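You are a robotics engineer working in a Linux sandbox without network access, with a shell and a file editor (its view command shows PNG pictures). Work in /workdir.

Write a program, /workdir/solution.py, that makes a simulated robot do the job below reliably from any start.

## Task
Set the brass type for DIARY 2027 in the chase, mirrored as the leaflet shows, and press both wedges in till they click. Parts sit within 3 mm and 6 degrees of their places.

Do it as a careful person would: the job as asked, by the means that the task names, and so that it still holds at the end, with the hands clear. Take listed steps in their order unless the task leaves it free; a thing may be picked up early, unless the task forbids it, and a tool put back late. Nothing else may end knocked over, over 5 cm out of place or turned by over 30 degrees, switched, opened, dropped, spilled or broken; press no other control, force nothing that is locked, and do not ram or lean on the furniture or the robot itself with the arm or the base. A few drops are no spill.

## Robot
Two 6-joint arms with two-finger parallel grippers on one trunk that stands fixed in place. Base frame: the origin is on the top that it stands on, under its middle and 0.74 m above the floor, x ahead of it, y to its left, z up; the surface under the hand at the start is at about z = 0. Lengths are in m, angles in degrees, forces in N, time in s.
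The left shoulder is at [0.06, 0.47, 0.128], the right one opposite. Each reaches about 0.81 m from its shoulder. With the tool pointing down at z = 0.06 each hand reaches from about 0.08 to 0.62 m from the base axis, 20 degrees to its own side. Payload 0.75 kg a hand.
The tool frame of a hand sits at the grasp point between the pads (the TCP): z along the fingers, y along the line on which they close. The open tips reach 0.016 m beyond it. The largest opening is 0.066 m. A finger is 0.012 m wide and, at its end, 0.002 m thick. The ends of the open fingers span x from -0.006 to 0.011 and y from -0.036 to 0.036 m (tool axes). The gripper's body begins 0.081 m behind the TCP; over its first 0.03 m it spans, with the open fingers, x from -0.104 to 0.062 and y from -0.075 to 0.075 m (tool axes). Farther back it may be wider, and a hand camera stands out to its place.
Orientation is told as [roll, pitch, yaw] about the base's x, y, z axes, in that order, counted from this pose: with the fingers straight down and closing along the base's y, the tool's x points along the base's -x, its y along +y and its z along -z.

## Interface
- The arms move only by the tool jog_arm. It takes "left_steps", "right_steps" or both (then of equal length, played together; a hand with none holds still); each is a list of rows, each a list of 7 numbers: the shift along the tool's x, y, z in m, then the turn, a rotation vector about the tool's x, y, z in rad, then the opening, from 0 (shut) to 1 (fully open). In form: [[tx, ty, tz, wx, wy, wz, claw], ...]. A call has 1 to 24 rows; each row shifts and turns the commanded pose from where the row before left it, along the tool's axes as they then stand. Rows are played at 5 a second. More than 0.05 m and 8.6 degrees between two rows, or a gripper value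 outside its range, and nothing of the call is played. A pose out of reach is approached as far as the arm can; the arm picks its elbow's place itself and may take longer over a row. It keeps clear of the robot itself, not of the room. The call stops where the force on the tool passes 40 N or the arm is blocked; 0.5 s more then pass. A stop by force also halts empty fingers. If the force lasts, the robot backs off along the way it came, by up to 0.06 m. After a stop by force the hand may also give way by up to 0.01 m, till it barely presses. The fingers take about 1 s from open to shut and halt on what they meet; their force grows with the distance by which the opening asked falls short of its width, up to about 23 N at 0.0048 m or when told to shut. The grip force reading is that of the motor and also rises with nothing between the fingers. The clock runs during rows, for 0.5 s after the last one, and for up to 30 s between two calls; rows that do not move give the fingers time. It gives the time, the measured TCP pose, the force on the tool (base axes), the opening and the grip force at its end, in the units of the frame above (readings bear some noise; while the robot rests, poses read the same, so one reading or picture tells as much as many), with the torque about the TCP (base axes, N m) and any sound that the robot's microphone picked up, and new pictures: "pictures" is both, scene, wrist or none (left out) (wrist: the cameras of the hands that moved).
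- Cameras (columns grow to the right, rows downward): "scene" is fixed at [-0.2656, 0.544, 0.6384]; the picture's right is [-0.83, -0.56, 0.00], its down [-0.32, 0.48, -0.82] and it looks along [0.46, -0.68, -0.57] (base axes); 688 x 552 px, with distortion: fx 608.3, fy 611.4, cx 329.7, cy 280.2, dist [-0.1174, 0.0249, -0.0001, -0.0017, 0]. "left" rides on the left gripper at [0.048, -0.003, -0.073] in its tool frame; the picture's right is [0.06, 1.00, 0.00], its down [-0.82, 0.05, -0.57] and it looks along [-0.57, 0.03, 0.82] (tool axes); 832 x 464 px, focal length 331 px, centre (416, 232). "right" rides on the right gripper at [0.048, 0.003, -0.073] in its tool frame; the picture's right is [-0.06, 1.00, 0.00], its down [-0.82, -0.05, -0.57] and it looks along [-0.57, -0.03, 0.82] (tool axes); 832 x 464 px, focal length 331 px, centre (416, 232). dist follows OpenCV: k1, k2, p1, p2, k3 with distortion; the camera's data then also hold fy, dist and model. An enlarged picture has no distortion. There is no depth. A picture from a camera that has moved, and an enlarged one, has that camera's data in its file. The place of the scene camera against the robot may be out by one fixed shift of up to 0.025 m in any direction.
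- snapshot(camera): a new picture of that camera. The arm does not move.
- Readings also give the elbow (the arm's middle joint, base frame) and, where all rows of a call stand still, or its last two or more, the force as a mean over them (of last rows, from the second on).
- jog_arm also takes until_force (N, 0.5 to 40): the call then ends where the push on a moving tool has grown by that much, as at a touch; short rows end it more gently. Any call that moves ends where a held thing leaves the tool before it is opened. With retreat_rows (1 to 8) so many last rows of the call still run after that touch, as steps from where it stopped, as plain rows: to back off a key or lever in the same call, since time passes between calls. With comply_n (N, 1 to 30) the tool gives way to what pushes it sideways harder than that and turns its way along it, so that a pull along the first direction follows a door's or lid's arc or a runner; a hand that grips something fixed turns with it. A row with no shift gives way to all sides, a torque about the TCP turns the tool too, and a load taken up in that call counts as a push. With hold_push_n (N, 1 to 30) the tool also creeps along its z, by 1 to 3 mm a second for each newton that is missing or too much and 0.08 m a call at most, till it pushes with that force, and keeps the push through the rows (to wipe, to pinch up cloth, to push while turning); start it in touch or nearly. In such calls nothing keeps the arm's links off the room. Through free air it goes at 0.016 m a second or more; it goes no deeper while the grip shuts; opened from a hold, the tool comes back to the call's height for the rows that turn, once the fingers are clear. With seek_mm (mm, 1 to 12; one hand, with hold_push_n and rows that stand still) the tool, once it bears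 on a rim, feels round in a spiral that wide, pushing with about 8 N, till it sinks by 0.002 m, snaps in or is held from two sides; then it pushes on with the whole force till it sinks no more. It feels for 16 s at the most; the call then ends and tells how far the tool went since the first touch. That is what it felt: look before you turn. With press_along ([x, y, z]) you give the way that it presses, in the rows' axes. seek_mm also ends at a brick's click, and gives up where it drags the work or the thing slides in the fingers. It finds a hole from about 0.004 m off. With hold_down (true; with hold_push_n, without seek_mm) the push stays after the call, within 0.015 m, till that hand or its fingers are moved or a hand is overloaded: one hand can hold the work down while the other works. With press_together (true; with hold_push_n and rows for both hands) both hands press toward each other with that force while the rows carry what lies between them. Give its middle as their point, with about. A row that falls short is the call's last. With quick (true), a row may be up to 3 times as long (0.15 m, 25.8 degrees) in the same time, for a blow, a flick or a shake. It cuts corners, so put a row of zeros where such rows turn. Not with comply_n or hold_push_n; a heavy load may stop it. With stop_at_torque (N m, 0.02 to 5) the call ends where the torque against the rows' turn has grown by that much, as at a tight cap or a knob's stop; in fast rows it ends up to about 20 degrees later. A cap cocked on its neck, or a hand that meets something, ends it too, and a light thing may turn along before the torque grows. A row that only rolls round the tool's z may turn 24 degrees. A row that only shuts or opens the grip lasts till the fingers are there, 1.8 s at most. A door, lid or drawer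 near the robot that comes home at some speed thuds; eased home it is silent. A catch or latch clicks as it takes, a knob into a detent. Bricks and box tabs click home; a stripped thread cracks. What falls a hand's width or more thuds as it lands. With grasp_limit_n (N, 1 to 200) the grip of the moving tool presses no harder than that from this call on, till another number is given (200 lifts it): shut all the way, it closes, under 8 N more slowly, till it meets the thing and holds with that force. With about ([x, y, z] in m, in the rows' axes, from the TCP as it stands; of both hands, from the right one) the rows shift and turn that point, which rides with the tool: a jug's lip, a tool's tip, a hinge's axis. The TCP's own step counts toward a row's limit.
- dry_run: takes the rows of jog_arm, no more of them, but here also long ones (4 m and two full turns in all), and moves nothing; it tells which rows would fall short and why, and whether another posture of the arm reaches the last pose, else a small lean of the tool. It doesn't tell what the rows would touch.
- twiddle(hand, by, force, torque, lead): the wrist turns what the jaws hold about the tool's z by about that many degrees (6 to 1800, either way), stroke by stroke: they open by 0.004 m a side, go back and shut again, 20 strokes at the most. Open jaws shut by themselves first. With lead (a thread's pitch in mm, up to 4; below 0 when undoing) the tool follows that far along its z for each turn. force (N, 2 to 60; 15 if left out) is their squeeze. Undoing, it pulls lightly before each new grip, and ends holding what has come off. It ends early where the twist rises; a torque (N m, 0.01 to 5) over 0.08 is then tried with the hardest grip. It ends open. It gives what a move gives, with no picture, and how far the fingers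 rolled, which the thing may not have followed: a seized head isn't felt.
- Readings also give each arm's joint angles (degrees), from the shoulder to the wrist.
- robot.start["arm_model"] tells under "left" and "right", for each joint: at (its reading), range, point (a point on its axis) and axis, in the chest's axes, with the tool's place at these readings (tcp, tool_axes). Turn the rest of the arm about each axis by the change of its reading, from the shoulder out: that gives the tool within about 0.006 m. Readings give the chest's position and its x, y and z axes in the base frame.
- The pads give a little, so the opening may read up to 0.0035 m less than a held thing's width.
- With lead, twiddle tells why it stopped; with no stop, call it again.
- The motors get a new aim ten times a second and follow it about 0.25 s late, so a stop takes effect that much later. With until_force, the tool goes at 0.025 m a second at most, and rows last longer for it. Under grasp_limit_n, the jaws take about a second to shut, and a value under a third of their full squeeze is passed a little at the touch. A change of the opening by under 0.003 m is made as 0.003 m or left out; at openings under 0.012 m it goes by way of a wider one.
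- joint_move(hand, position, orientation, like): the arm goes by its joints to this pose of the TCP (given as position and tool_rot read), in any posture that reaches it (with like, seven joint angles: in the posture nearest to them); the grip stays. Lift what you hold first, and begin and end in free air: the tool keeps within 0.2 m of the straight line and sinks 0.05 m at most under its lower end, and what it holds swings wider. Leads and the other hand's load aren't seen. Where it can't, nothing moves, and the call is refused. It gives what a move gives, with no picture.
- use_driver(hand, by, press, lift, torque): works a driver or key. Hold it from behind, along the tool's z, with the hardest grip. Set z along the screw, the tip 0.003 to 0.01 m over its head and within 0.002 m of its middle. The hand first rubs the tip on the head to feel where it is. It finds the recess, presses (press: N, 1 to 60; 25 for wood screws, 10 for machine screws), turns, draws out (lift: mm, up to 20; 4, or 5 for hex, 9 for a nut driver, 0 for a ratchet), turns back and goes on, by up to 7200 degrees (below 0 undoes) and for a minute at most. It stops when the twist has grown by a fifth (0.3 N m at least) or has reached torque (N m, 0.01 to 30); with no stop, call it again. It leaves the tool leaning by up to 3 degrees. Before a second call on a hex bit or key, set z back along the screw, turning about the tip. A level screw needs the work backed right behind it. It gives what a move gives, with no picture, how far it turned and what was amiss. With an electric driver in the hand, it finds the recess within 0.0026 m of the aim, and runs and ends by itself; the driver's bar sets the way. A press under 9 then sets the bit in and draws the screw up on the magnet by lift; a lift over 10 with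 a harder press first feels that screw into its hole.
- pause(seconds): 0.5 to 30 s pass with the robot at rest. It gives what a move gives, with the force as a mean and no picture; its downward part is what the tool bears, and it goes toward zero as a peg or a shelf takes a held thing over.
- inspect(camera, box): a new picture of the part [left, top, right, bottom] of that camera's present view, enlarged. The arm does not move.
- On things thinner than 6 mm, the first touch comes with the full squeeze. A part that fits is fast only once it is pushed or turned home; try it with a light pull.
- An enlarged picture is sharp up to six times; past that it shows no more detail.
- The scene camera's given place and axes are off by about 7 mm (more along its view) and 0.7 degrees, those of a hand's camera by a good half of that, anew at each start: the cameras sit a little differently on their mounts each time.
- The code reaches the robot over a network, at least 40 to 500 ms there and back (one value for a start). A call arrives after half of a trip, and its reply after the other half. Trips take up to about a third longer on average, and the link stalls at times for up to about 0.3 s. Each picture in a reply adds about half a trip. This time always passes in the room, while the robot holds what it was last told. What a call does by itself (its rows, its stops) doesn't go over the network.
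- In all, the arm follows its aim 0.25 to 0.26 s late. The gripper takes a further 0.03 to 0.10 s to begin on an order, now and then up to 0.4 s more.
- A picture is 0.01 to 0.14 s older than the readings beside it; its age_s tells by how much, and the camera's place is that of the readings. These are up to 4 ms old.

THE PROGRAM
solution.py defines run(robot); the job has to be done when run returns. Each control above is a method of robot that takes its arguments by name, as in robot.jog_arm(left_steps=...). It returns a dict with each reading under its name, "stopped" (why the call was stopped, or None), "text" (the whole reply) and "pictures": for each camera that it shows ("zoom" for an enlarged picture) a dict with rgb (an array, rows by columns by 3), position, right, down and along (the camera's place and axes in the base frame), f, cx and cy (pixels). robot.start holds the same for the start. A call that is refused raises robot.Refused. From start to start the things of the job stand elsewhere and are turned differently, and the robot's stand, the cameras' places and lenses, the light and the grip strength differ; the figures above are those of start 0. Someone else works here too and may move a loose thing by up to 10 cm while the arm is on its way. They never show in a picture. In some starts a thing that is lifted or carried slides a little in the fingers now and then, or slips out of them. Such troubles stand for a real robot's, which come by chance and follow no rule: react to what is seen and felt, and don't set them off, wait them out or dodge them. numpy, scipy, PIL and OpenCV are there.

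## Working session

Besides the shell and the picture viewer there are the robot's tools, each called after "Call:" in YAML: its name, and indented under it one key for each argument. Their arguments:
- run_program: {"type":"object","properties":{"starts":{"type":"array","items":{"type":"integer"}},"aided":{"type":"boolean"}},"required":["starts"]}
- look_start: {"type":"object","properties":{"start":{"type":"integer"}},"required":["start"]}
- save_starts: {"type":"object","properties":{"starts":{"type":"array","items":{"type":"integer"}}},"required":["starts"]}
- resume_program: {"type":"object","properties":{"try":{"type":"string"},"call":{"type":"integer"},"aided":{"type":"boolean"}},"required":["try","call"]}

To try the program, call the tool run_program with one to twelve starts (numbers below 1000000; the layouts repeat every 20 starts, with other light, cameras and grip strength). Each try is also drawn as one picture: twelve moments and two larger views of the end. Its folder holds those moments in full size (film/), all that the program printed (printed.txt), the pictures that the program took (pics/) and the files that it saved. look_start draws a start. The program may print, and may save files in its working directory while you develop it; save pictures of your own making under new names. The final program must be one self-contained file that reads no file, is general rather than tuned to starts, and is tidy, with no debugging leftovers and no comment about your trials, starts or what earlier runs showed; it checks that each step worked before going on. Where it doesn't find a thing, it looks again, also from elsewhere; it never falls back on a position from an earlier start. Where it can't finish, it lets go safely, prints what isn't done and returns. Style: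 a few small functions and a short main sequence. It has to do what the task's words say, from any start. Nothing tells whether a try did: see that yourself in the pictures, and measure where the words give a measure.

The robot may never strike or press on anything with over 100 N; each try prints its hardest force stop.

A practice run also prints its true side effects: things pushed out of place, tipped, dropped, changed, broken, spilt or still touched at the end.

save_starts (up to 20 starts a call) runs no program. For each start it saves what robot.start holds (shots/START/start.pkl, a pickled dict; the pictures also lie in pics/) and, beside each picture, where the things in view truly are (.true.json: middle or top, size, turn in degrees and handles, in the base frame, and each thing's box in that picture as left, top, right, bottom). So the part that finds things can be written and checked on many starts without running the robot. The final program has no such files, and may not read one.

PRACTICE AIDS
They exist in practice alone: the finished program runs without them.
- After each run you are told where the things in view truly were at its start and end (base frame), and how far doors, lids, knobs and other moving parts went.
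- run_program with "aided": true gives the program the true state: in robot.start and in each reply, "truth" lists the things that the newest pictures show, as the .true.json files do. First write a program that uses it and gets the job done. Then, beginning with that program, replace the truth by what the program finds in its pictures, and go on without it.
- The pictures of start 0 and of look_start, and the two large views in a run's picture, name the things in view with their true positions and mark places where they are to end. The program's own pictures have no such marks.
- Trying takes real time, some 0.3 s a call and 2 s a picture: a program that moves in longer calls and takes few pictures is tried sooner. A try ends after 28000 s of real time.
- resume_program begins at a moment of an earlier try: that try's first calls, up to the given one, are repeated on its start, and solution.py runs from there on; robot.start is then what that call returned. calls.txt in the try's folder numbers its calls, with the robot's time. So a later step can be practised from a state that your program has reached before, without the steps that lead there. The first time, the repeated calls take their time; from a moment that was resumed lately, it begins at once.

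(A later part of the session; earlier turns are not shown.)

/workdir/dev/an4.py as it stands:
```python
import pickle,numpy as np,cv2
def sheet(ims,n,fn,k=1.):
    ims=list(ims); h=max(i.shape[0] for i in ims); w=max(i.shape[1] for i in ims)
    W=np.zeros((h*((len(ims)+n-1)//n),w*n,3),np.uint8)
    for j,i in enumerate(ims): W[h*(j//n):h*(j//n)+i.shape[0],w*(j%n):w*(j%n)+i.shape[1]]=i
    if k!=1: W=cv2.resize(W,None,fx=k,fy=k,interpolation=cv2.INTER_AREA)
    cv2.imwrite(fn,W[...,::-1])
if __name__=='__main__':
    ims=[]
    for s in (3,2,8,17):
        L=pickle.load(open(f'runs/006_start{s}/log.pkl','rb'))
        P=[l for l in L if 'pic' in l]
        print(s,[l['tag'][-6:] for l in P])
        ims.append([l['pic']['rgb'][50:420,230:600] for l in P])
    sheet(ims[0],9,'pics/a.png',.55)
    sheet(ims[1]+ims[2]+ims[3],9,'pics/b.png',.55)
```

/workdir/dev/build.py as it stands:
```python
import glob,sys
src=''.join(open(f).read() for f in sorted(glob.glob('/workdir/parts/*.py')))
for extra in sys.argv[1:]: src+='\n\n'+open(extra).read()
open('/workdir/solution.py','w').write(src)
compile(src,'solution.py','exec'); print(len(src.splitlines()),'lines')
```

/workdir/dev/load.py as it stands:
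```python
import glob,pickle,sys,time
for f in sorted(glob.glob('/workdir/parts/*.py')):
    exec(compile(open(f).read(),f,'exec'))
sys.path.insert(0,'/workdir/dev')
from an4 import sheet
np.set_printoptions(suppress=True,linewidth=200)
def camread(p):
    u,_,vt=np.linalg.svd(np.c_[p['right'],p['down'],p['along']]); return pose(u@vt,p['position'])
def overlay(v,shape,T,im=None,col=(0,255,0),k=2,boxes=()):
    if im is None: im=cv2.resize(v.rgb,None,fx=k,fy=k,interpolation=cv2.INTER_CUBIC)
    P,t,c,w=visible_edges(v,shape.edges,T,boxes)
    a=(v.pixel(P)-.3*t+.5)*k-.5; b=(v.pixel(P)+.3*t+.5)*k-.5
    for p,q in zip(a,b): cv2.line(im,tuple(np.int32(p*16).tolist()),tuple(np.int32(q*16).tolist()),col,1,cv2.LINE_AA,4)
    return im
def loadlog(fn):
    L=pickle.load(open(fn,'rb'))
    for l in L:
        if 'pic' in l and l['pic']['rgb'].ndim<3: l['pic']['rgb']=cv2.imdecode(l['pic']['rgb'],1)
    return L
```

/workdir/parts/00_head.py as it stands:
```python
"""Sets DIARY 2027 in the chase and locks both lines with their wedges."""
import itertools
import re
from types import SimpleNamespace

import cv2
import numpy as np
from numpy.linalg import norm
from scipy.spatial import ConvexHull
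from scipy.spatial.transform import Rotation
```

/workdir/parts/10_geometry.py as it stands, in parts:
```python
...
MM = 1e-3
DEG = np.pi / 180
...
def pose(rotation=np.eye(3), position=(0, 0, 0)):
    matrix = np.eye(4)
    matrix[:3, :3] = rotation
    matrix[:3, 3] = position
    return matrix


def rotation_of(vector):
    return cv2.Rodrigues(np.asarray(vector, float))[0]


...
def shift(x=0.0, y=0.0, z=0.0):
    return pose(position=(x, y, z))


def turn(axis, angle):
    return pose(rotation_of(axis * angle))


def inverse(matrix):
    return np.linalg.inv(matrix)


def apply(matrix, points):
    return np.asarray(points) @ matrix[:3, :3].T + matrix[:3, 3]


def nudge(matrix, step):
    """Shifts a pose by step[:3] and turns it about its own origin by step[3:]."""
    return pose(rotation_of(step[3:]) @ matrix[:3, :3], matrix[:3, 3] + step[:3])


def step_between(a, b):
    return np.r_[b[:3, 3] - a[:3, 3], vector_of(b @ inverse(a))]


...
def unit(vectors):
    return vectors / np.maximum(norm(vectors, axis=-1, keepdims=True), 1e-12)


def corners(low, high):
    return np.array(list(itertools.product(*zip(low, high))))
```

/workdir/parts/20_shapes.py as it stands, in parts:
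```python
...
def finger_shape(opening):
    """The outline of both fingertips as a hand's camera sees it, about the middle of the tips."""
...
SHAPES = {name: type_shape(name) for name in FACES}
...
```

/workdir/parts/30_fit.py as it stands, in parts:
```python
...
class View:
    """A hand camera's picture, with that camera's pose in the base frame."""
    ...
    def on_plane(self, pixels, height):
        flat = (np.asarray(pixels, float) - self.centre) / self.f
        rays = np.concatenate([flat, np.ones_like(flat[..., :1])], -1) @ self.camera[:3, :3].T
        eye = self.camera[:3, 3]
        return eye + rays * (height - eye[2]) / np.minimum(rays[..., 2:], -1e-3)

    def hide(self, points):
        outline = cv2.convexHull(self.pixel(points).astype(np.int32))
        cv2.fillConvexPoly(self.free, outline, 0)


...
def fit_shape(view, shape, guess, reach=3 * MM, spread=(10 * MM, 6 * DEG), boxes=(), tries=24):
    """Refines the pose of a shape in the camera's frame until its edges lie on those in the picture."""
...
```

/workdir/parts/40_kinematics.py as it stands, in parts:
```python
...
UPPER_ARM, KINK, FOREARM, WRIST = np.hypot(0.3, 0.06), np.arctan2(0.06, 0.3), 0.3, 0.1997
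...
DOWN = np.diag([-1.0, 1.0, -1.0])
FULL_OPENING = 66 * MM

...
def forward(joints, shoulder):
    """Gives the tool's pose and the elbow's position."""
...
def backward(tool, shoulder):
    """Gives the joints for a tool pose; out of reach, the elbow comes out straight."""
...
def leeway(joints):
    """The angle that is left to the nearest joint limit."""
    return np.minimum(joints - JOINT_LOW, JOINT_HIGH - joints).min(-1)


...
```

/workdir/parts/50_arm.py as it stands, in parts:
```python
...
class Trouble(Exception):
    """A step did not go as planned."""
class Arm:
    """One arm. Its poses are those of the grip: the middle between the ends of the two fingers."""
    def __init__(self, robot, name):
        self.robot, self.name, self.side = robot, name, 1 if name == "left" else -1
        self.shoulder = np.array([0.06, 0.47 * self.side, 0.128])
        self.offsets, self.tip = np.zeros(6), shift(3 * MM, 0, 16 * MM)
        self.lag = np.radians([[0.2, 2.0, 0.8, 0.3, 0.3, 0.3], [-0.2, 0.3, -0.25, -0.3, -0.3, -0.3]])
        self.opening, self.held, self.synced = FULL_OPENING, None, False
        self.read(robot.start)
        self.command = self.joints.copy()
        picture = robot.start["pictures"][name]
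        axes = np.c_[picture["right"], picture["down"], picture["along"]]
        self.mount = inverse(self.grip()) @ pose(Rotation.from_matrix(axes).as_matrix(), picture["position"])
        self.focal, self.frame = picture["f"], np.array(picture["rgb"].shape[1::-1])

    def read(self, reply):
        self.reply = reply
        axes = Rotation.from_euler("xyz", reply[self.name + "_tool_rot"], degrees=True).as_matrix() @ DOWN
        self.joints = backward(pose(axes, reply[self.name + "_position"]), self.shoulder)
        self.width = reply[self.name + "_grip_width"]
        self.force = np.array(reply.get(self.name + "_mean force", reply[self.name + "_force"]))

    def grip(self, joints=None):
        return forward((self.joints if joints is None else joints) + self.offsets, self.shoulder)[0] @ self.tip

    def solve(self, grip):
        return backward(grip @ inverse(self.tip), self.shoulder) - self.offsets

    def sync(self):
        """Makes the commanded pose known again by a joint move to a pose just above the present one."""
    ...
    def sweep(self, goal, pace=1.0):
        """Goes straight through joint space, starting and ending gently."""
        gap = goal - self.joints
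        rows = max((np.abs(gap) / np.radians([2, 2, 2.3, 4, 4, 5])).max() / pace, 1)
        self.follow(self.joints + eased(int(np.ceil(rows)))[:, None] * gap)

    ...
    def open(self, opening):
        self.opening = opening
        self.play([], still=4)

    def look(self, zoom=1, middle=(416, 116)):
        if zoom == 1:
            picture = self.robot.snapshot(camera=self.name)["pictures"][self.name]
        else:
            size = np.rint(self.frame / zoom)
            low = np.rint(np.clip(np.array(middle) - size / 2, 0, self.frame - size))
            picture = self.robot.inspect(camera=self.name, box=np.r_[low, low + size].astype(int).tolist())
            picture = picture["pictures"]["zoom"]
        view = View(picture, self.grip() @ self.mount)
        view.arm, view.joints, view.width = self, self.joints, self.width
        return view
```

View /workdir/pics/a.png

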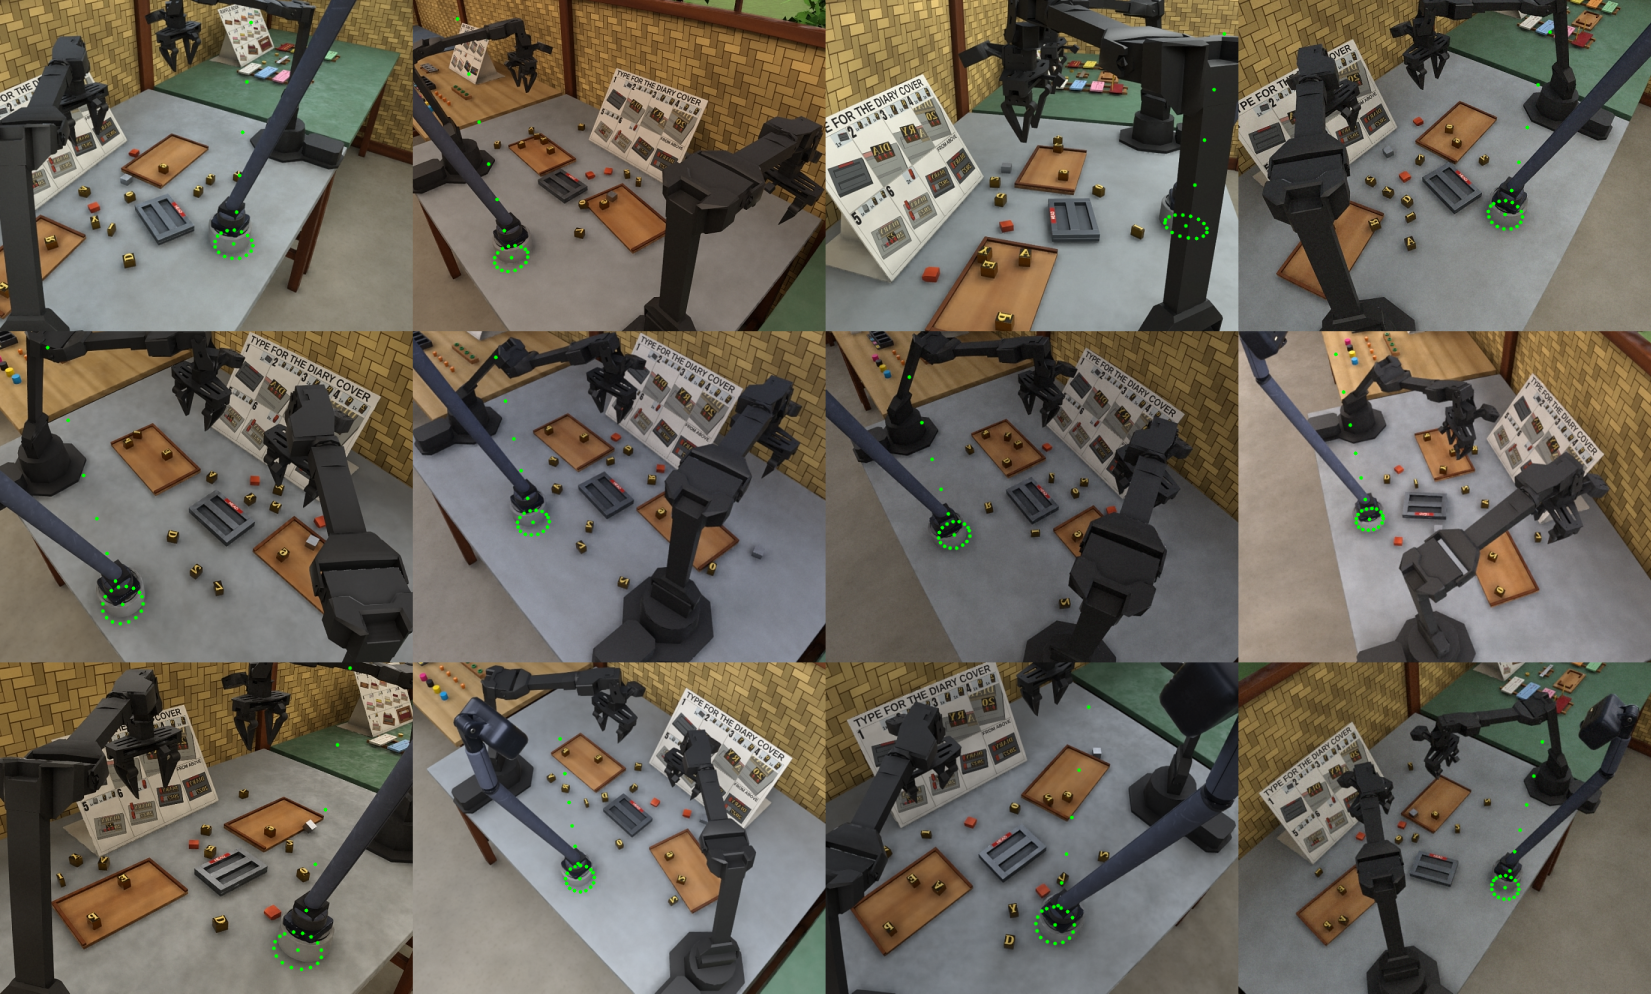

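```bash
cd /workdir && cat > parts/45_room.py <<'EOF'


# ---------------------------------------------------------------- keeping clear of things

def block(frame, half, radius=0.0):
    """An obstacle: a box about a pose, rounded off by a radius."""
    return SimpleNamespace(pose=frame, half=np.array(half, float), radius=radius)


def fixtures():
    """The table, the post in the middle of the robot and the two arm bases."""
    blocks = [block(shift(0.3, 0, -0.5), [1, 1, 0.5]), block(shift(0, 0, 0.03), [0, 0, 0.045], 0.047),
              block(shift(0, 0, 0.1) @ turn(Y, -18 * DEG) @ shift(z=0.3), [0, 0, 0.3], 0.03)]
    for y in (0.47, -0.47):
        blocks += [block(shift(0.06, y, 0.06), [0, 0, 0.06], 0.065), block(shift(0.06, y, -0.05), [0.01, 0.01, 0], 0.1)]
    return blocks


def finger_section(height):
    """How far a finger extends along x and y, at a height above its end (mm)."""
    return (-5.1 - 0.36 * height, 5.1 + 0.19 * height), (0.1 * height, min(1.5 + 0.5 * height, 42))


def balls_in(low, high, radius):
    axes = [np.linspace(a + radius, b - radius, int((b - a) / radius / 1.8) + 1) for a, b in zip(low, high)]
    return [[*centre, radius + 4] for centre in itertools.product(*axes)]


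@functools.lru_cache
def hand_balls(opening):
    """Balls (x, y, z, radius) that fill the hand, in the grip's frame."""
    balls = (balls_in([-33, -75, -130], [27, 75, -95], 14) + balls_in([-107, -38, -155], [-25, 38, -97], 14)
             + balls_in([22, -24, -130], [59, 24, -86], 12) + [[0, 0, z, 42] for z in (-150, -185, -216)])
    for height in (0, 3, 6, 10, 15, 20, 26, 33, 41, 50, 60, 72, 85):
        (x0, x1), (y0, y1) = finger_section(height)
        radius = 0.12 * height
        for x, y, side in itertools.product(np.linspace(x0 + radius, x1 - radius, 3), (y0 + radius, y1 - radius), (1, -1)):
            balls.append([x, side * (opening / MM / 2 + y), -height, radius])
    return np.array(balls) * MM


def distances(points, radii, blocks, far=30 * MM):
    """How far each ball is from the nearest block, up to `far`."""
    nearest = np.full(points.shape[:-1], far)
    radii = np.broadcast_to(radii, nearest.shape)
    low, high = points.reshape(-1, 3).min(0), points.reshape(-1, 3).max(0)
    for item in blocks:
        extent = np.abs(item.pose[:3, :3]) @ item.half + item.radius + far
        centre = item.pose[:3, 3]
        if np.all(centre + extent + radii.max() > low) and np.all(centre - extent - radii.max() < high):
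            near = points[..., 2] - radii < centre[2] + extent[2]
            outside = np.abs((points[near] - centre) @ item.pose[:3, :3]) - item.half
            distance = norm(np.maximum(outside, 0), axis=1) + np.minimum(outside.max(1), 0)
            nearest[near] = np.minimum(nearest[near], distance - item.radius - radii[near])
    return nearest


def hand_clearance(grips, opening, blocks, load=np.zeros((0, 4))):
    balls = np.r_[hand_balls(opening), load]
    points = balls[:, :3] @ np.swapaxes(grips[:, :3, :3], 1, 2) + grips[:, None, :3, 3]
    return distances(points, balls[:, 3], blocks).min(1)


def forearm_clearance(arm, joints, blocks):
    tools, elbows = forward(joints + arm.offsets, arm.shoulder)
    wrists = tools[:, :3, 3] - WRIST * tools[:, :3, 2]
    return distances(np.linspace(elbows, wrists, 6), 0.04, blocks).min(0)


def clearance(arm, joints, blocks):
    load = np.zeros((0, 4))
    if arm.held:
        half = SHAPES[arm.held.name].half
        load = np.c_[apply(arm.in_hand, corners(-half, half)), np.full(8, 2 * MM)]
    return np.minimum(hand_clearance(arm.grip(joints), arm.opening, blocks, load), forearm_clearance(arm, joints, blocks))


def route(arm, goal, blocks):
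    """Gives joint angles to sweep through, ending at the goal, that keep the arm clear."""
    start = arm.joints
    margins = np.minimum(clearance(arm, np.array([start, goal]), blocks) - 2 * MM, 15 * MM)

    def passable(way):
        path = np.concatenate([np.linspace(a, b, int(np.abs(b - a).max() / (2.5 * DEG)) + 3)
                               for a, b in zip([start] + way, way)])
        spots = arm.grip(path)[:, :3, 3]
        needed = np.min([margin + 0.1 * norm(spots - end, axis=1) for margin, end in zip(margins, spots[[0, -1]])], 0)
        return leeway(path).min() > -5 * DEG and np.all(clearance(arm, path, blocks) >= np.minimum(needed, 15 * MM))

    def ways():
        yield [goal]
        for rise in (0.03, 0.06, 0.1, 0.15):
            lifted = [arm.solve(shift(z=rise) @ arm.grip(joints)) for joints in (start, goal)]
            yield [(start + goal + lifted[0] + lifted[1]) / 4 - [0, rise, 0, 0, 0, 0], goal]
            yield lifted + [goal]
        rng = np.random.default_rng(0)
        for scale in np.linspace(0.1, 0.5, 200):
            yield [start + (goal - start) * part + rng.normal(0, scale, 6) for part in (0.2, 0.8)] + [goal]

    for way in ways():
        if passable(way):
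            return way
    raise Trouble(f"no clear way for the {arm.name} arm")
EOF
python - <<'EOF'
s=open('/workdir/parts/00_head.py').read()
s=s.replace("import itertools\n","import functools\nimport itertools\n")
open('/workdir/parts/00_head.py','w').write(s)
s=open('/workdir/parts/50_arm.py').read()
s=s.replace('''        view = View(picture, self.grip() @ self.mount)
        view.arm, view.joints, view.width = self, self.joints, self.width
        return view
''','''        view = View(picture, self.grip() @ self.mount)
        view.arm, view.joints, view.width = self, self.joints, self.width
        self.orient(view)
        return view

    def orient(self, view):
        """Gives a view its camera's pose and blanks the fingers, by the present calibration."""
        view.camera = self.grip(view.joints) @ self.mount
        view.free[:] = 1
        finger = np.array([[x, y, -height] for height in (0, 70) for x, y in itertools.product(*finger_section(height))])
        finger = (finger[:, None] + corners([-0.5, -0.3, 0], [0.5, 0.5, 0.5])).reshape(-1, 3) * MM
        for side in (1, -1):
            view.hide(apply(inverse(self.mount), (finger + Y * view.width / 2) * [1, side, 1]))

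    def aimed(self, target, distance, axes, row=90):
        """The grip's pose that has a target in the free part of the picture."""
        sight = unit(np.array([0, row - self.frame[1] / 2, self.focal])) * distance
        return pose(axes, target - axes @ apply(self.mount, sight))
''')
open('/workdir/parts/50_arm.py','w').write(s)
EOF
cat > parts/60_chase.py <<'EOF'


# ---------------------------------------------------------------- finding the chase, calibrating on it

def colours(view):
    """Redness and yellowness of each pixel, as log ratios without the picture's colour cast."""
    ratios = -np.diff(np.log(cv2.GaussianBlur(view.smooth, (0, 0), 0.7) + 8), axis=2)
    some = ratios[::4, ::4][(view.free[::4, ::4] > 0) & (view.smooth[::4, ::4, 1] > 50)]
    grey = some[np.abs(some).max(1) < 0.22]
    ratios -= np.median(grey, axis=0) if len(grey) > 200 else 0
    return ratios[..., 0], ratios[..., 1]


def blobs(mask, smallest):
    """The pixels (column, row) of each patch of a mask."""
    _, labels, stats, _ = cv2.connectedComponentsWithStats(mask.astype(np.uint8))
    return [np.argwhere(labels[y:y + h, x:x + w] == k)[:, ::-1] + [x, y]
            for k, (x, y, w, h, area) in enumerate(stats) if k and area >= smallest]


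def oblong(points):
    """The middle, the long and short side and the heading of the rectangle round some points."""
    middle, sides, angle = cv2.minAreaRect((points[:, :2] / MM).astype(np.float32))
    return np.array(middle) * MM, max(sides) * MM, min(sides) * MM, (angle + 90 * (sides[1] > sides[0])) * DEG


def doubt(view, flat, height, tilt, yaw):
    """Turns the doubts about a pose in the base frame into a prior in the camera's frame."""
    axes = np.kron(np.eye(2), view.camera[:3, :3])
    return axes.T @ np.diag(1 / np.array([flat, flat, height, tilt, tilt, yaw]) ** 2) @ axes


def spot_chase(view):
    """Finds the chase by its red label; gives the best fit in the camera's frame, or None."""
    red = (colours(view)[0] > 0.85) & (view.free > 0)
    gap = int(view.f / view.camera[2, 3] * 5 * MM) | 1
    fits = []
    for pixels in blobs(cv2.morphologyEx(red.astype(np.uint8), cv2.MORPH_CLOSE, np.ones((gap, gap))), 60):
        middle, long, short, heading = oblong(view.on_plane(pixels, 20 * MM))
        if 45 * MM < long < 78 * MM and 6 * MM < short < 16 * MM:
            for yaw in (heading, heading + np.pi):
                guess = inverse(view.camera) @ shift(*middle) @ turn(Z, yaw) @ shift(y=-42 * MM)
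                guess[:3, 3] *= np.clip(59.5 * MM / long, 0.9, 1.1)
                rough = fit_shape(view, SHAPES["chase"], guess, 7 * MM, (15 * MM, 4 * DEG), tries=60)
                fits.append(fit_shape(view, SHAPES["chase"], rough.pose, 2 * MM))
    return max((fit for fit in fits if fit.score > 0.27 and fit.seen > 70), key=lambda fit: fit.score * fit.seen,
               default=None)


def locate_fingers(arm, views):
    """Finds where the camera sits against the fingertips."""
    fits = []
    for view in views:
        view.free[:] = 1
        fits.append(fit_shape(view, finger_shape(FULL_OPENING), inverse(arm.mount), 9 * MM, (6 * MM, 0.3 * DEG), tries=200))
    fits = sorted(fits, key=lambda fit: -fit.score)[:len(fits) // 2 + 1]
    steps = [step_between(fits[0].pose, fit.pose) for fit in fits]
    arm.mount = inverse(nudge(fits[0].pose, np.median(steps, axis=0)))


def solve_offsets(arms, sightings, chase):
    """Finds the joint offsets that make all sightings of the chase agree; gives its pose and their misfits."""
    sizes = np.r_[[2 * DEG] * 6, [1.2 * MM] * 3, [0.3 * DEG] * 3]
    floor = np.diag(np.repeat([0.3 * MM, 0.12 * DEG], 3) ** 2)
    weights = [np.linalg.cholesky(np.linalg.inv(4 * np.linalg.inv(fit.information) + floor)).T for _, fit in sightings]

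    def adopt(values):
        for arm, errors in zip(arms, values[3:].reshape(len(arms), -1) * sizes):
            arm.offsets, arm.tip = errors[:6], nudge(TIP, errors[6:])
        return nudge(chase, np.r_[values[:2] * 0.05, 0, 0, 0, values[2] * 0.2])

    def misfits(values):
        where = adopt(values)
        return np.array([weight @ step_between(fit.pose, inverse(view.arm.grip(view.joints) @ view.arm.mount) @ where)
                         for (view, fit), weight in zip(sightings, weights)])

    values, trust = np.zeros(3 + len(sizes) * len(arms)), np.ones((len(sightings), 1))
    for _ in range(5):
        values = least_squares(lambda v: np.r_[(misfits(v) * trust).ravel(), v], values, max_nfev=4).x
        errors = norm(misfits(values), axis=1)
        trust = 1 / np.sqrt(1 + (errors[:, None] / max(3, 0.7 * np.median(errors))) ** 2)
    return adopt(values), errors
EOF
sed -i 's/^from scipy.spatial import ConvexHull/from scipy.optimize import least_squares\nfrom scipy.spatial import ConvexHull/' parts/00_head.py
sed -i 's/^FULL_OPENING = 66 \* MM/FULL_OPENING = 66 * MM\nTIP = shift(3 * MM, 0, 16 * MM)/' parts/40_kinematics.py
sed -i 's/np.zeros(6), shift(3 \* MM, 0, 16 \* MM)/np.zeros(6), TIP/' parts/50_arm.py
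cat >> dev/load.py <<'EOF'
class FakeRobot:
    def __init__(s,k): s.start=pickle.load(open(f'/workdir/shots/{k%20}/start.pkl','rb'))
def views_of(L,arms):
    V=[]
    for l in L:
        if 'pic' not in l: continue
        a=arms[l['h']]; v=View(l['pic'],np.eye(4)); v.arm,v.joints,v.width,v.tag,v.l=a,l['joints'],l['width'],l['tag'],l; a.orient(v); V.append(v)
    return V
U=np.repeat([1e3,1/DEG],3)
def show(T): return np.round(np.r_[T[:3,3]*1e3,Rotation.from_matrix(T[:3,:3]).as_euler('xyz',degrees=True)],1)
EOF
cat > dev/t1.py <<'EOF'
exec(open('/workdir/dev/load.py').read())
L=loadlog('runs/007_start10/log.pkl'); R=FakeRobot(10); arms={h:Arm(R,h) for h in ('left','right')}
V=[v for v in views_of(L,arms) if v.tag=='calib']
t=time.time()
for a in arms.values():
    m=a.mount.copy(); locate_fingers(a,[v for v in V if v.arm is a]); print(step_between(m,a.mount)*U)
    for v in V:
        if v.arm is a: v.free[:]=1; F=fit_shape(v,finger_shape(.066),inverse(m),9*MM,(6*MM,.3*DEG),tries=200); print('   ',round(F.score,2),np.round(step_between(inverse(a.mount),F.pose)*U,2))
for v in V: v.arm.orient(v)
print(time.time()-t); S=[(v,spot_chase(v)) for v in V]; print([f and (round(f.score,2),round(f.seen)) for v,f in S],time.time()-t)
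S=[s for s in S if s[1]]; C=S[0][0].camera@S[0][1].pose; C=shift(*C[:2,3])@turn(Z,np.arctan2(C[1,0],C[0,0]))
C,e=solve_offsets(list(arms.values()),S,C); print(show(C),e.round(1),time.time()-t)
for a in arms.values(): print(np.round(a.offsets/DEG,2),np.round(step_between(TIP,a.tip)*U,2))
ims=[]
for v,f in S:
    v.arm.orient(v); print(np.round(step_between(C,v.camera@f.pose)*U,2))
    im=overlay(v,SHAPES['chase'],inverse(v.camera)@C,k=1); im[...,2][v.free==0]+=90; ims.append(im)
sheet(ims[:6],2,'pics/a.png',.9)
EOF
python dev/t1.py
```

```text
[-0.88938284  3.22174025  1.80001633  0.20674706  0.04777381 -0.27318896]
    0.64 [-0.    0.01 -0.02 -0.01  0.    0.  ]
    0.63 [-0.   -0.02  0.    0.01  0.   -0.03]
    0.62 [-0.01  0.    0.   -0.   -0.   -0.01]
    0.62 [-0.02 -0.01  0.02  0.    0.   -0.02]
    0.64 [ 0.01 -0.    0.   -0.   -0.    0.01]
    0.62 [-0.02 -0.03  0.04  0.01  0.    0.  ]
    0.64 [ 0.    0.   -0.    0.   -0.01 -0.  ]
[-4.07619901 -3.95417978  8.76527858  0.11195768  0.00548924 -0.18678554]
    0.66 [ 0.01 -0.02  0.   -0.    0.    0.02]
    0.65 [ 0.02 -0.01  0.02 -0.01  0.   -0.01]
    0.62 [-0.01 -0.04  0.04  0.   -0.01 -0.01]
    0.67 [-0.   -0.01  0.02  0.   -0.    0.01]
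    0.69 [-0.01  0.   -0.01 -0.    0.    0.01]
    0.7 [ 0.   -0.    0.   -0.    0.   -0.01]
    0.69 [ 0.    0.   -0.    0.01 -0.   -0.02]
0.5911853313446045
[(np.float64(0.46), 152), None, (np.float64(0.47), 160), (np.float64(0.43), 144), (np.float64(0.36), 149), (np.float64(0.47), 188), (np.float64(0.39), 179), (np.float64(0.4), 177), (np.float64(0.37), 163), (np.float64(0.39), 170), (np.float64(0.35), 176), (np.float64(0.44), 169), None, (np.float64(0.43), 163)] 1.8508336544036865
[206.  -31.9   0.    0.    0.  -91.4] [ 6.7  4.2  1.1  7.2 36.5  3.6  1.1  3.7  1.7  1.4  1.5  1.8] 2.6141796112060547
[-3.68  0.94 -0.68  9.65 -0.06 -3.44] [ 0.28 -1.4   1.16  0.5  -0.28 -0.07]
[ 1.04 -0.63  0.32 -0.08 -1.15  1.39] [ 0.19 -0.28 -0.23  0.39 -0.04  0.03]
[ 1.57  1.53 -0.32 -0.51 -0.9   0.26]
[-0.88 -0.55 -0.03 -0.37 -0.96 -0.37]
[ 0.01  0.41  0.56  0.08  0.09 -0.11]
[ 2.6  -1.43 -3.78 -0.48 -7.5   0.31]
[-10.61  -3.21  -1.46   0.02  -0.82  -1.34]
[ 1.25  0.19  0.71 -0.34 -1.12  0.25]
[ 0.28  0.11 -0.42  0.05 -0.15 -0.05]
[ 0.88 -0.07  0.24 -0.07 -1.72  0.19]
[-0.28  0.14 -0.3  -0.29 -0.37  0.19]
[ 0.13 -0.63  0.66 -0.47  0.3   0.16]
[ 0.02 -0.11  0.54 -0.26  0.16 -0.08]
[-0.09 -0.02  0.19 -0.17 -0.76  0.14]
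```

View /workdir/pics/a.png

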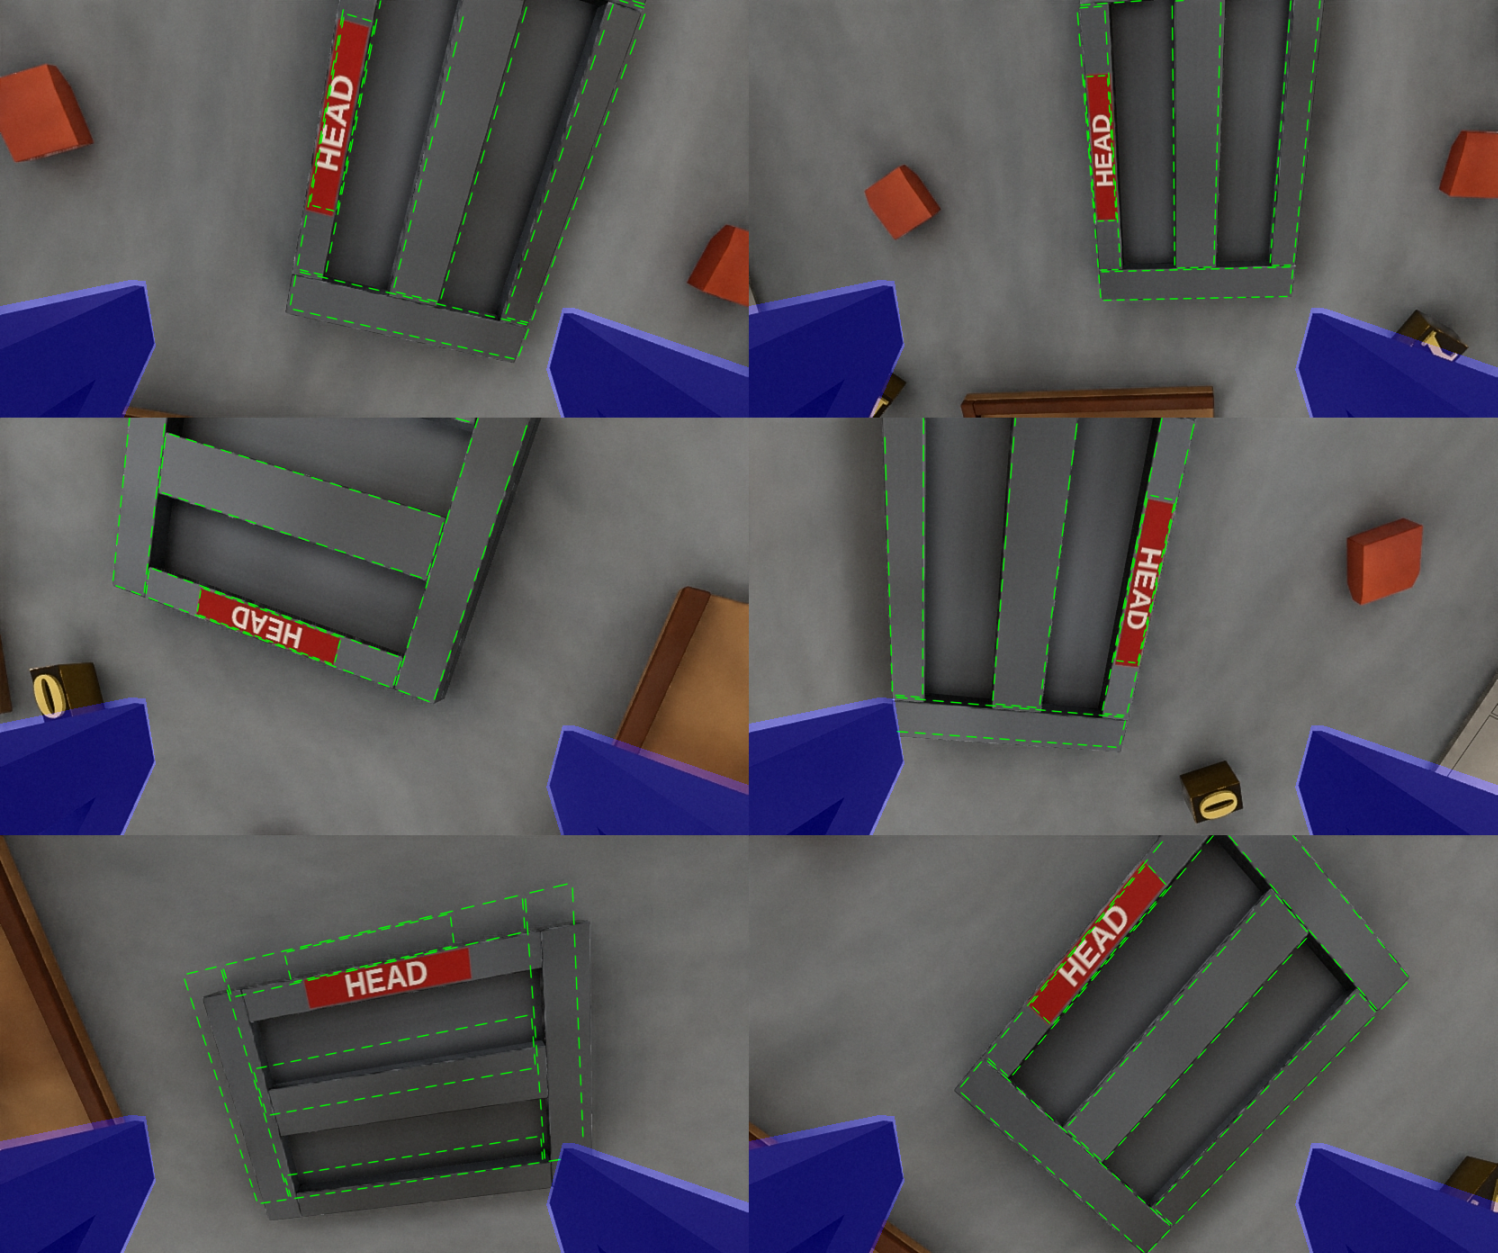

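```bash
cd /workdir && cat >> dev/t1.py <<'EOF'
print()
Ct=shift(.21,-.035)@turn(Z,-90*DEG)
for v,f in S:
    a=v.arm; G=Ct@inverse(f.pose)@inverse(a.mount)
    q=backward(G@inverse(TIP),a.shoulder)
    print(a.name,np.round(v.joints/DEG),np.round((q-v.joints)/DEG,1))
EOF
python dev/t1.py | tail -12
```

```text
left [ -65.   22.   69.  -13.   80. -163.] [-3.3  3.4 -4.5  9.7  2.2 -4.4]
left [ -70.   40.   27.   -6.  110. -150.] [ -2.7   8.7 -15.3   9.6   7.5  -3.9]
left [-53.  10.  93. -32.  66. -55.] [-4.1  1.  -0.4  9.9 -1.7 -5.2]
left [-75.  27.  61.   3.  87.   8.] [ 2.   5.2 -9.1  1.6  5.3  1.5]
left [-72.  47.  23.  -1. 112. 128.] [ -1.4   6.8 -12.1   9.2   6.3  -3.4]
left [-69.  11.  88.  -6.  63. 161.] [-2.9  2.8 -3.2  9.1  1.8 -3.8]
right [  60.   -4.  100.   13.   67. -163.] [-0.6 -0.2 -0.2  1.4 -0.2 -2. ]
right [  70.   43.   38.    2.  113. -143.] [-0.4 -0.1 -0.4  1.4 -0.5 -0.9]
right [ 66.  16.  68.   3.  94. -65.] [-0.1 -1.2  1.2  0.4 -1.7 -0.9]
right [ 51. -10. 107.  23.  69.  -1.] [-0.2 -0.7  0.7  0.4 -1.  -1.3]
right [51. 17. 84. 26. 81. 88.] [ 0.4  0.  -0.6 -0.2  0.1 -0.5]
right [ 62.  46.  33.  12. 116. 136.] [ 0.2  0.7 -1.9  0.6  0.6 -0.3]
```

```bash
cd /workdir && cat > dev/t2.py <<'EOF'
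exec(open('/workdir/dev/t1.py').read().split("C,e=solve")[0].replace("print(","(lambda *a:0)("))
Ct=shift(.21,-.035)@turn(Z,-90*DEG)
floor = np.diag(np.repeat([0.3 * MM, 0.12 * DEG], 3) ** 2)
for a in arms.values():
  D=[(v,f) for v,f in S if v.arm is a]
  W=[np.linalg.cholesky(np.linalg.inv(4*np.linalg.inv(f.information)+floor)).T for v,f in D]
  sz=np.r_[[6*DEG]*6,[1.2*MM]*3,[.3*DEG]*3]
  def st(z):
    a.offsets=z[:6]*sz[:6]; a.tip=nudge(TIP,z[6:12]*sz[6:]); return [step_between(f.pose,inverse(a.grip(v.joints)@a.mount)@Ct) for v,f in D]
  r=least_squares(lambda z:np.r_[np.ravel([w@s for w,s in zip(W,st(z))]),z],np.zeros(12),loss='soft_l1')
  R=st(r.x); print(np.round(r.x*sz*np.r_[[1/DEG]*6,U],2))
  for (v,f),s in zip(D,R): print(np.round(v.joints/DEG),np.round(np.kron(np.eye(2),v.camera[:3,:3])@s*U,1),np.round(np.sqrt(np.diag(np.linalg.inv(f.information)))*U,2))
EOF
python dev/t2.py; head -c 1500 runs/007_start10/calls.txt
```

```text
[-3.61  1.29 -1.54 10.13  0.21 -4.91  2.5  -1.12  1.75  0.82 -0.54 -0.01]
[ -65.   22.   69.  -13.   80. -163.] [-3.3 -0.9 -0.1  0.2  1.5 -0.5] [0.13 0.12 0.33 0.47 0.39 0.21]
[ -70.   40.   27.   -6.  110. -150.] [-0.1  0.3 -0.3  0.5  1.7 -0.1] [0.18 0.16 0.43 0.57 0.51 0.32]
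[-53.  10.  93. -32.  66. -55.] [ 0.1 -1.1 -1.6 -0.1  0.2  0.2] [0.11 0.19 0.5  0.42 0.32 0.13]
[-75.  27.  61.   3.  87.   8.] [-2.  -0.   2.7  1.2  7.7 -0.7] [0.2  0.2  0.36 0.49 0.57 0.43]
[-72.  47.  23.  -1. 112. 128.] [ 9.1  0.8 -0.6  0.1  1.3  0.9] [0.09 0.1  0.31 0.33 0.33 0.15]
[-69.  11.  88.  -6.  63. 161.] [-3.6  0.5 -2.6  0.1  1.3 -0.4] [0.11 0.14 0.26 0.47 0.38 0.14]
[ 0.4  -0.51  0.25 -0.05 -0.86 -0.6   0.02 -0.33 -0.62  0.52 -0.04 -0.  ]
[  60.   -4.  100.   13.   67. -163.] [-0.  -0.2  1.   0.1  0.6  0.1] [0.12 0.22 0.5  0.43 0.48 0.2 ]
[  70.   43.   38.    2.  113. -143.] [-0.8 -0.4 -0.3  0.   1.1 -0.1] [0.08 0.11 0.27 0.28 0.24 0.14]
[ 66.  16.  68.   3.  94. -65.] [ 0.1 -0.2  0.5  0.4  0.5 -0.2] [0.15 0.18 0.48 0.54 0.41 0.28]
[ 51. -10. 107.  23.  69.  -1.] [-0.1  0.3 -0.2  0.5  0.5 -0. ] [0.13 0.21 0.48 0.32 0.21 0.26]
[51. 17. 84. 26. 81. 88.] [ 0.  -0.  -0.5 -0.1  0.1  0.1] [0.08 0.18 0.21 0.45 0.27 0.11]
[ 62.  46.  33.  12. 116. 136.] [-0.1  0.1 -0.4 -0.1  0.2 -0.1] [0.1  0.14 0.35 0.25 0.27 0.2 ]
1 0.8 s joint_move
2 1.6 s joint_move
3 4.8 s jog_arm
4 9.3 s jog_arm
5 13.7 s jog_arm
6 15.1 s jog_arm
7 18.6 s jog_arm
8 22.0 s jog_arm
9 25.4 s jog_arm
10 28.5 s jog_arm
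11 28.6 s inspect
12 28.7 s inspect
13 28.8 s snapshot
14 30.2 s jog_arm
15 30.3 s inspect
16 30.4 s inspect
17 32.0 s jog_arm
18 32.1 s inspect
19 32.2 s inspect
20 34.0 s jog_arm
21 34.1 s inspect
22 34.2 s inspect
23 34.3 s snapshot
24 39.9 s jog_arm
25 40.0 s inspect
26 45.2 s jog_arm
27 45.3 s inspect
28 50.5 s jog_arm
29 55.5 s jog_arm
30 55.5 s inspect
31 59.8 s jog_arm
32 63.7 s jog_arm
33 63.8 s inspect
34 68.8 s jog_arm
35 68.9 s inspect
36 72.1 s jog_arm
37 75.0 s jog_arm
38 75.1 s inspect
39 79.1 s jog_arm
40 82.9 s jog_arm
41 83.0 s inspect
42 87.0 s jog_arm
43 90.7 s jog_arm
44 94.5 s jog_arm
45 97.9 s jog_arm
46 101.0 s jog_arm
47 101.1 s inspect
48 101.2 s inspect
49 101.3 s snapshot
50 102.7 s jog_arm
51 102.8 s inspect
52 102.9 s inspect
53 104.7 s jog_arm
54 104.8 s inspect
55 104.9 s inspect
56 106.7 s jog_arm
57 106.8 s inspect
58 106.9 s inspect
59 107.0 s snapshot
60 112.2 s jog_arm
61 117.2 s jog_arm
62 117.2 s inspect
63 120.9 s jog_arm
64 124.2 s jog_arm
65 124.3 s inspect
66 128.3 s jog_arm
67 128.4 s inspect
68 132.8 s jog_arm
69 132.9 s inspect
70 137.3 s jog_arm
71 137.3 s inspect
72 140.8 s jog_arm
73 143.7 s jog_arm
74 143.8 s inspect
75 147.8 s jog_arm
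76 151.6 s jog_arm
77 155.3 s jog_arm
78 155.4 s inspect
79 160.4 s jog_arm
80 165.2 s jog_arm
```

```bash
cd /workdir && python - <<'EOF'
s=open('/workdir/parts/60_chase.py').read()
s=s.replace("sizes = np.r_[[2 * DEG] * 6, [1.2 * MM] * 3, [0.3 * DEG] * 3]","sizes = np.r_[np.radians([2.5, 1.5, 1.5, 5, 3, 5]), [1.2 * MM] * 3, [0.3 * DEG] * 3]")
open('/workdir/parts/60_chase.py','w').write(s)
EOF
cat > dev/p_back.py <<'EOF'
import pickle
def run(robot):
    LOG=[]
    arms=[Arm(robot,n) for n in ('left','right')]
    def rec(tag,v): LOG.append(dict(tag=tag,h=v.arm.name,pic=dict(rgb=cv2.imencode('.png',v.rgb)[1],f=v.f,cx=v.centre[0]+.5,cy=v.centre[1]+.5),joints=v.joints,width=v.width,mount=v.arm.mount,cmd=v.arm.command,lag=v.arm.lag.copy(),r={k:x for k,x in v.arm.reply.items() if k not in('pictures','truth')})); return v
    blocks=fixtures()+[block(shift(0,0,0),[1,1,.035]),block(shift(.44,0,0)@turn(Y,27*DEG)@shift(.05,0,.15),[.05,.45,.15])]
    def go(a,q):
        for w in route(a,q,blocks): a.sweep(w,1.4)
    def park(a): go(a,a.solve(pose(DOWN,[.3,.52*a.side,.25])))
    for a in arms: a.sync()
    for a in arms: a.sweep(a.solve(pose(DOWN,a.grip()[:3,3]*[1,1,0]+[0,0,.27]))); park(a)
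    t=[t for t in robot.start['truth'] if t['name']=='type chase'][0]
    C=shift(*t['centre'][:2])@turn(Z,t['yaw']*DEG); P=apply(C,[0,.015,.02])
    rng=np.random.default_rng(1)
    for a in arms:
        S=[];V=[]
        def pick(d0,d1):
            while True:
                R=rotation_of(Z*rng.uniform(-np.pi,np.pi))@rotation_of(X*rng.uniform(-25,25)*DEG)@rotation_of(Y*rng.uniform(-15,35)*DEG)@DOWN
                q=a.solve(a.aimed(P,rng.uniform(d0,d1),R))
                if leeway(q)>6*DEG and clearance(a,q[None],blocks)[0]>.02: return q
        for i in range(20):
            go(a,pick(.3,.33) if len(S)<2 else pick(.17,.26)); v=rec('calib',a.look(1.6)); V.append(v)
            if i in(0,2): locate_fingers(a,V); [a.orient(x) for x in V]
            f=spot_chase(v)
            if f: S.append((v,f))
            if f and len(S)<8: solve_offsets([a],S,C)
        q=pick(.17,.19); go(a,q)
        for j in range(6):
            for s in (1,-1):
                a.sweep(q+np.eye(6)[j]*s*3*DEG); a.sweep(q,.3); rec(f'back{j}',a.look(1.6))
        print(a.name,len(S),np.round(a.offsets/DEG,1))
        park(a)
    pickle.dump(LOG,open('log.pkl','wb'))
EOF
python dev/build.py dev/p_back.py
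```

```text
727 lines
```

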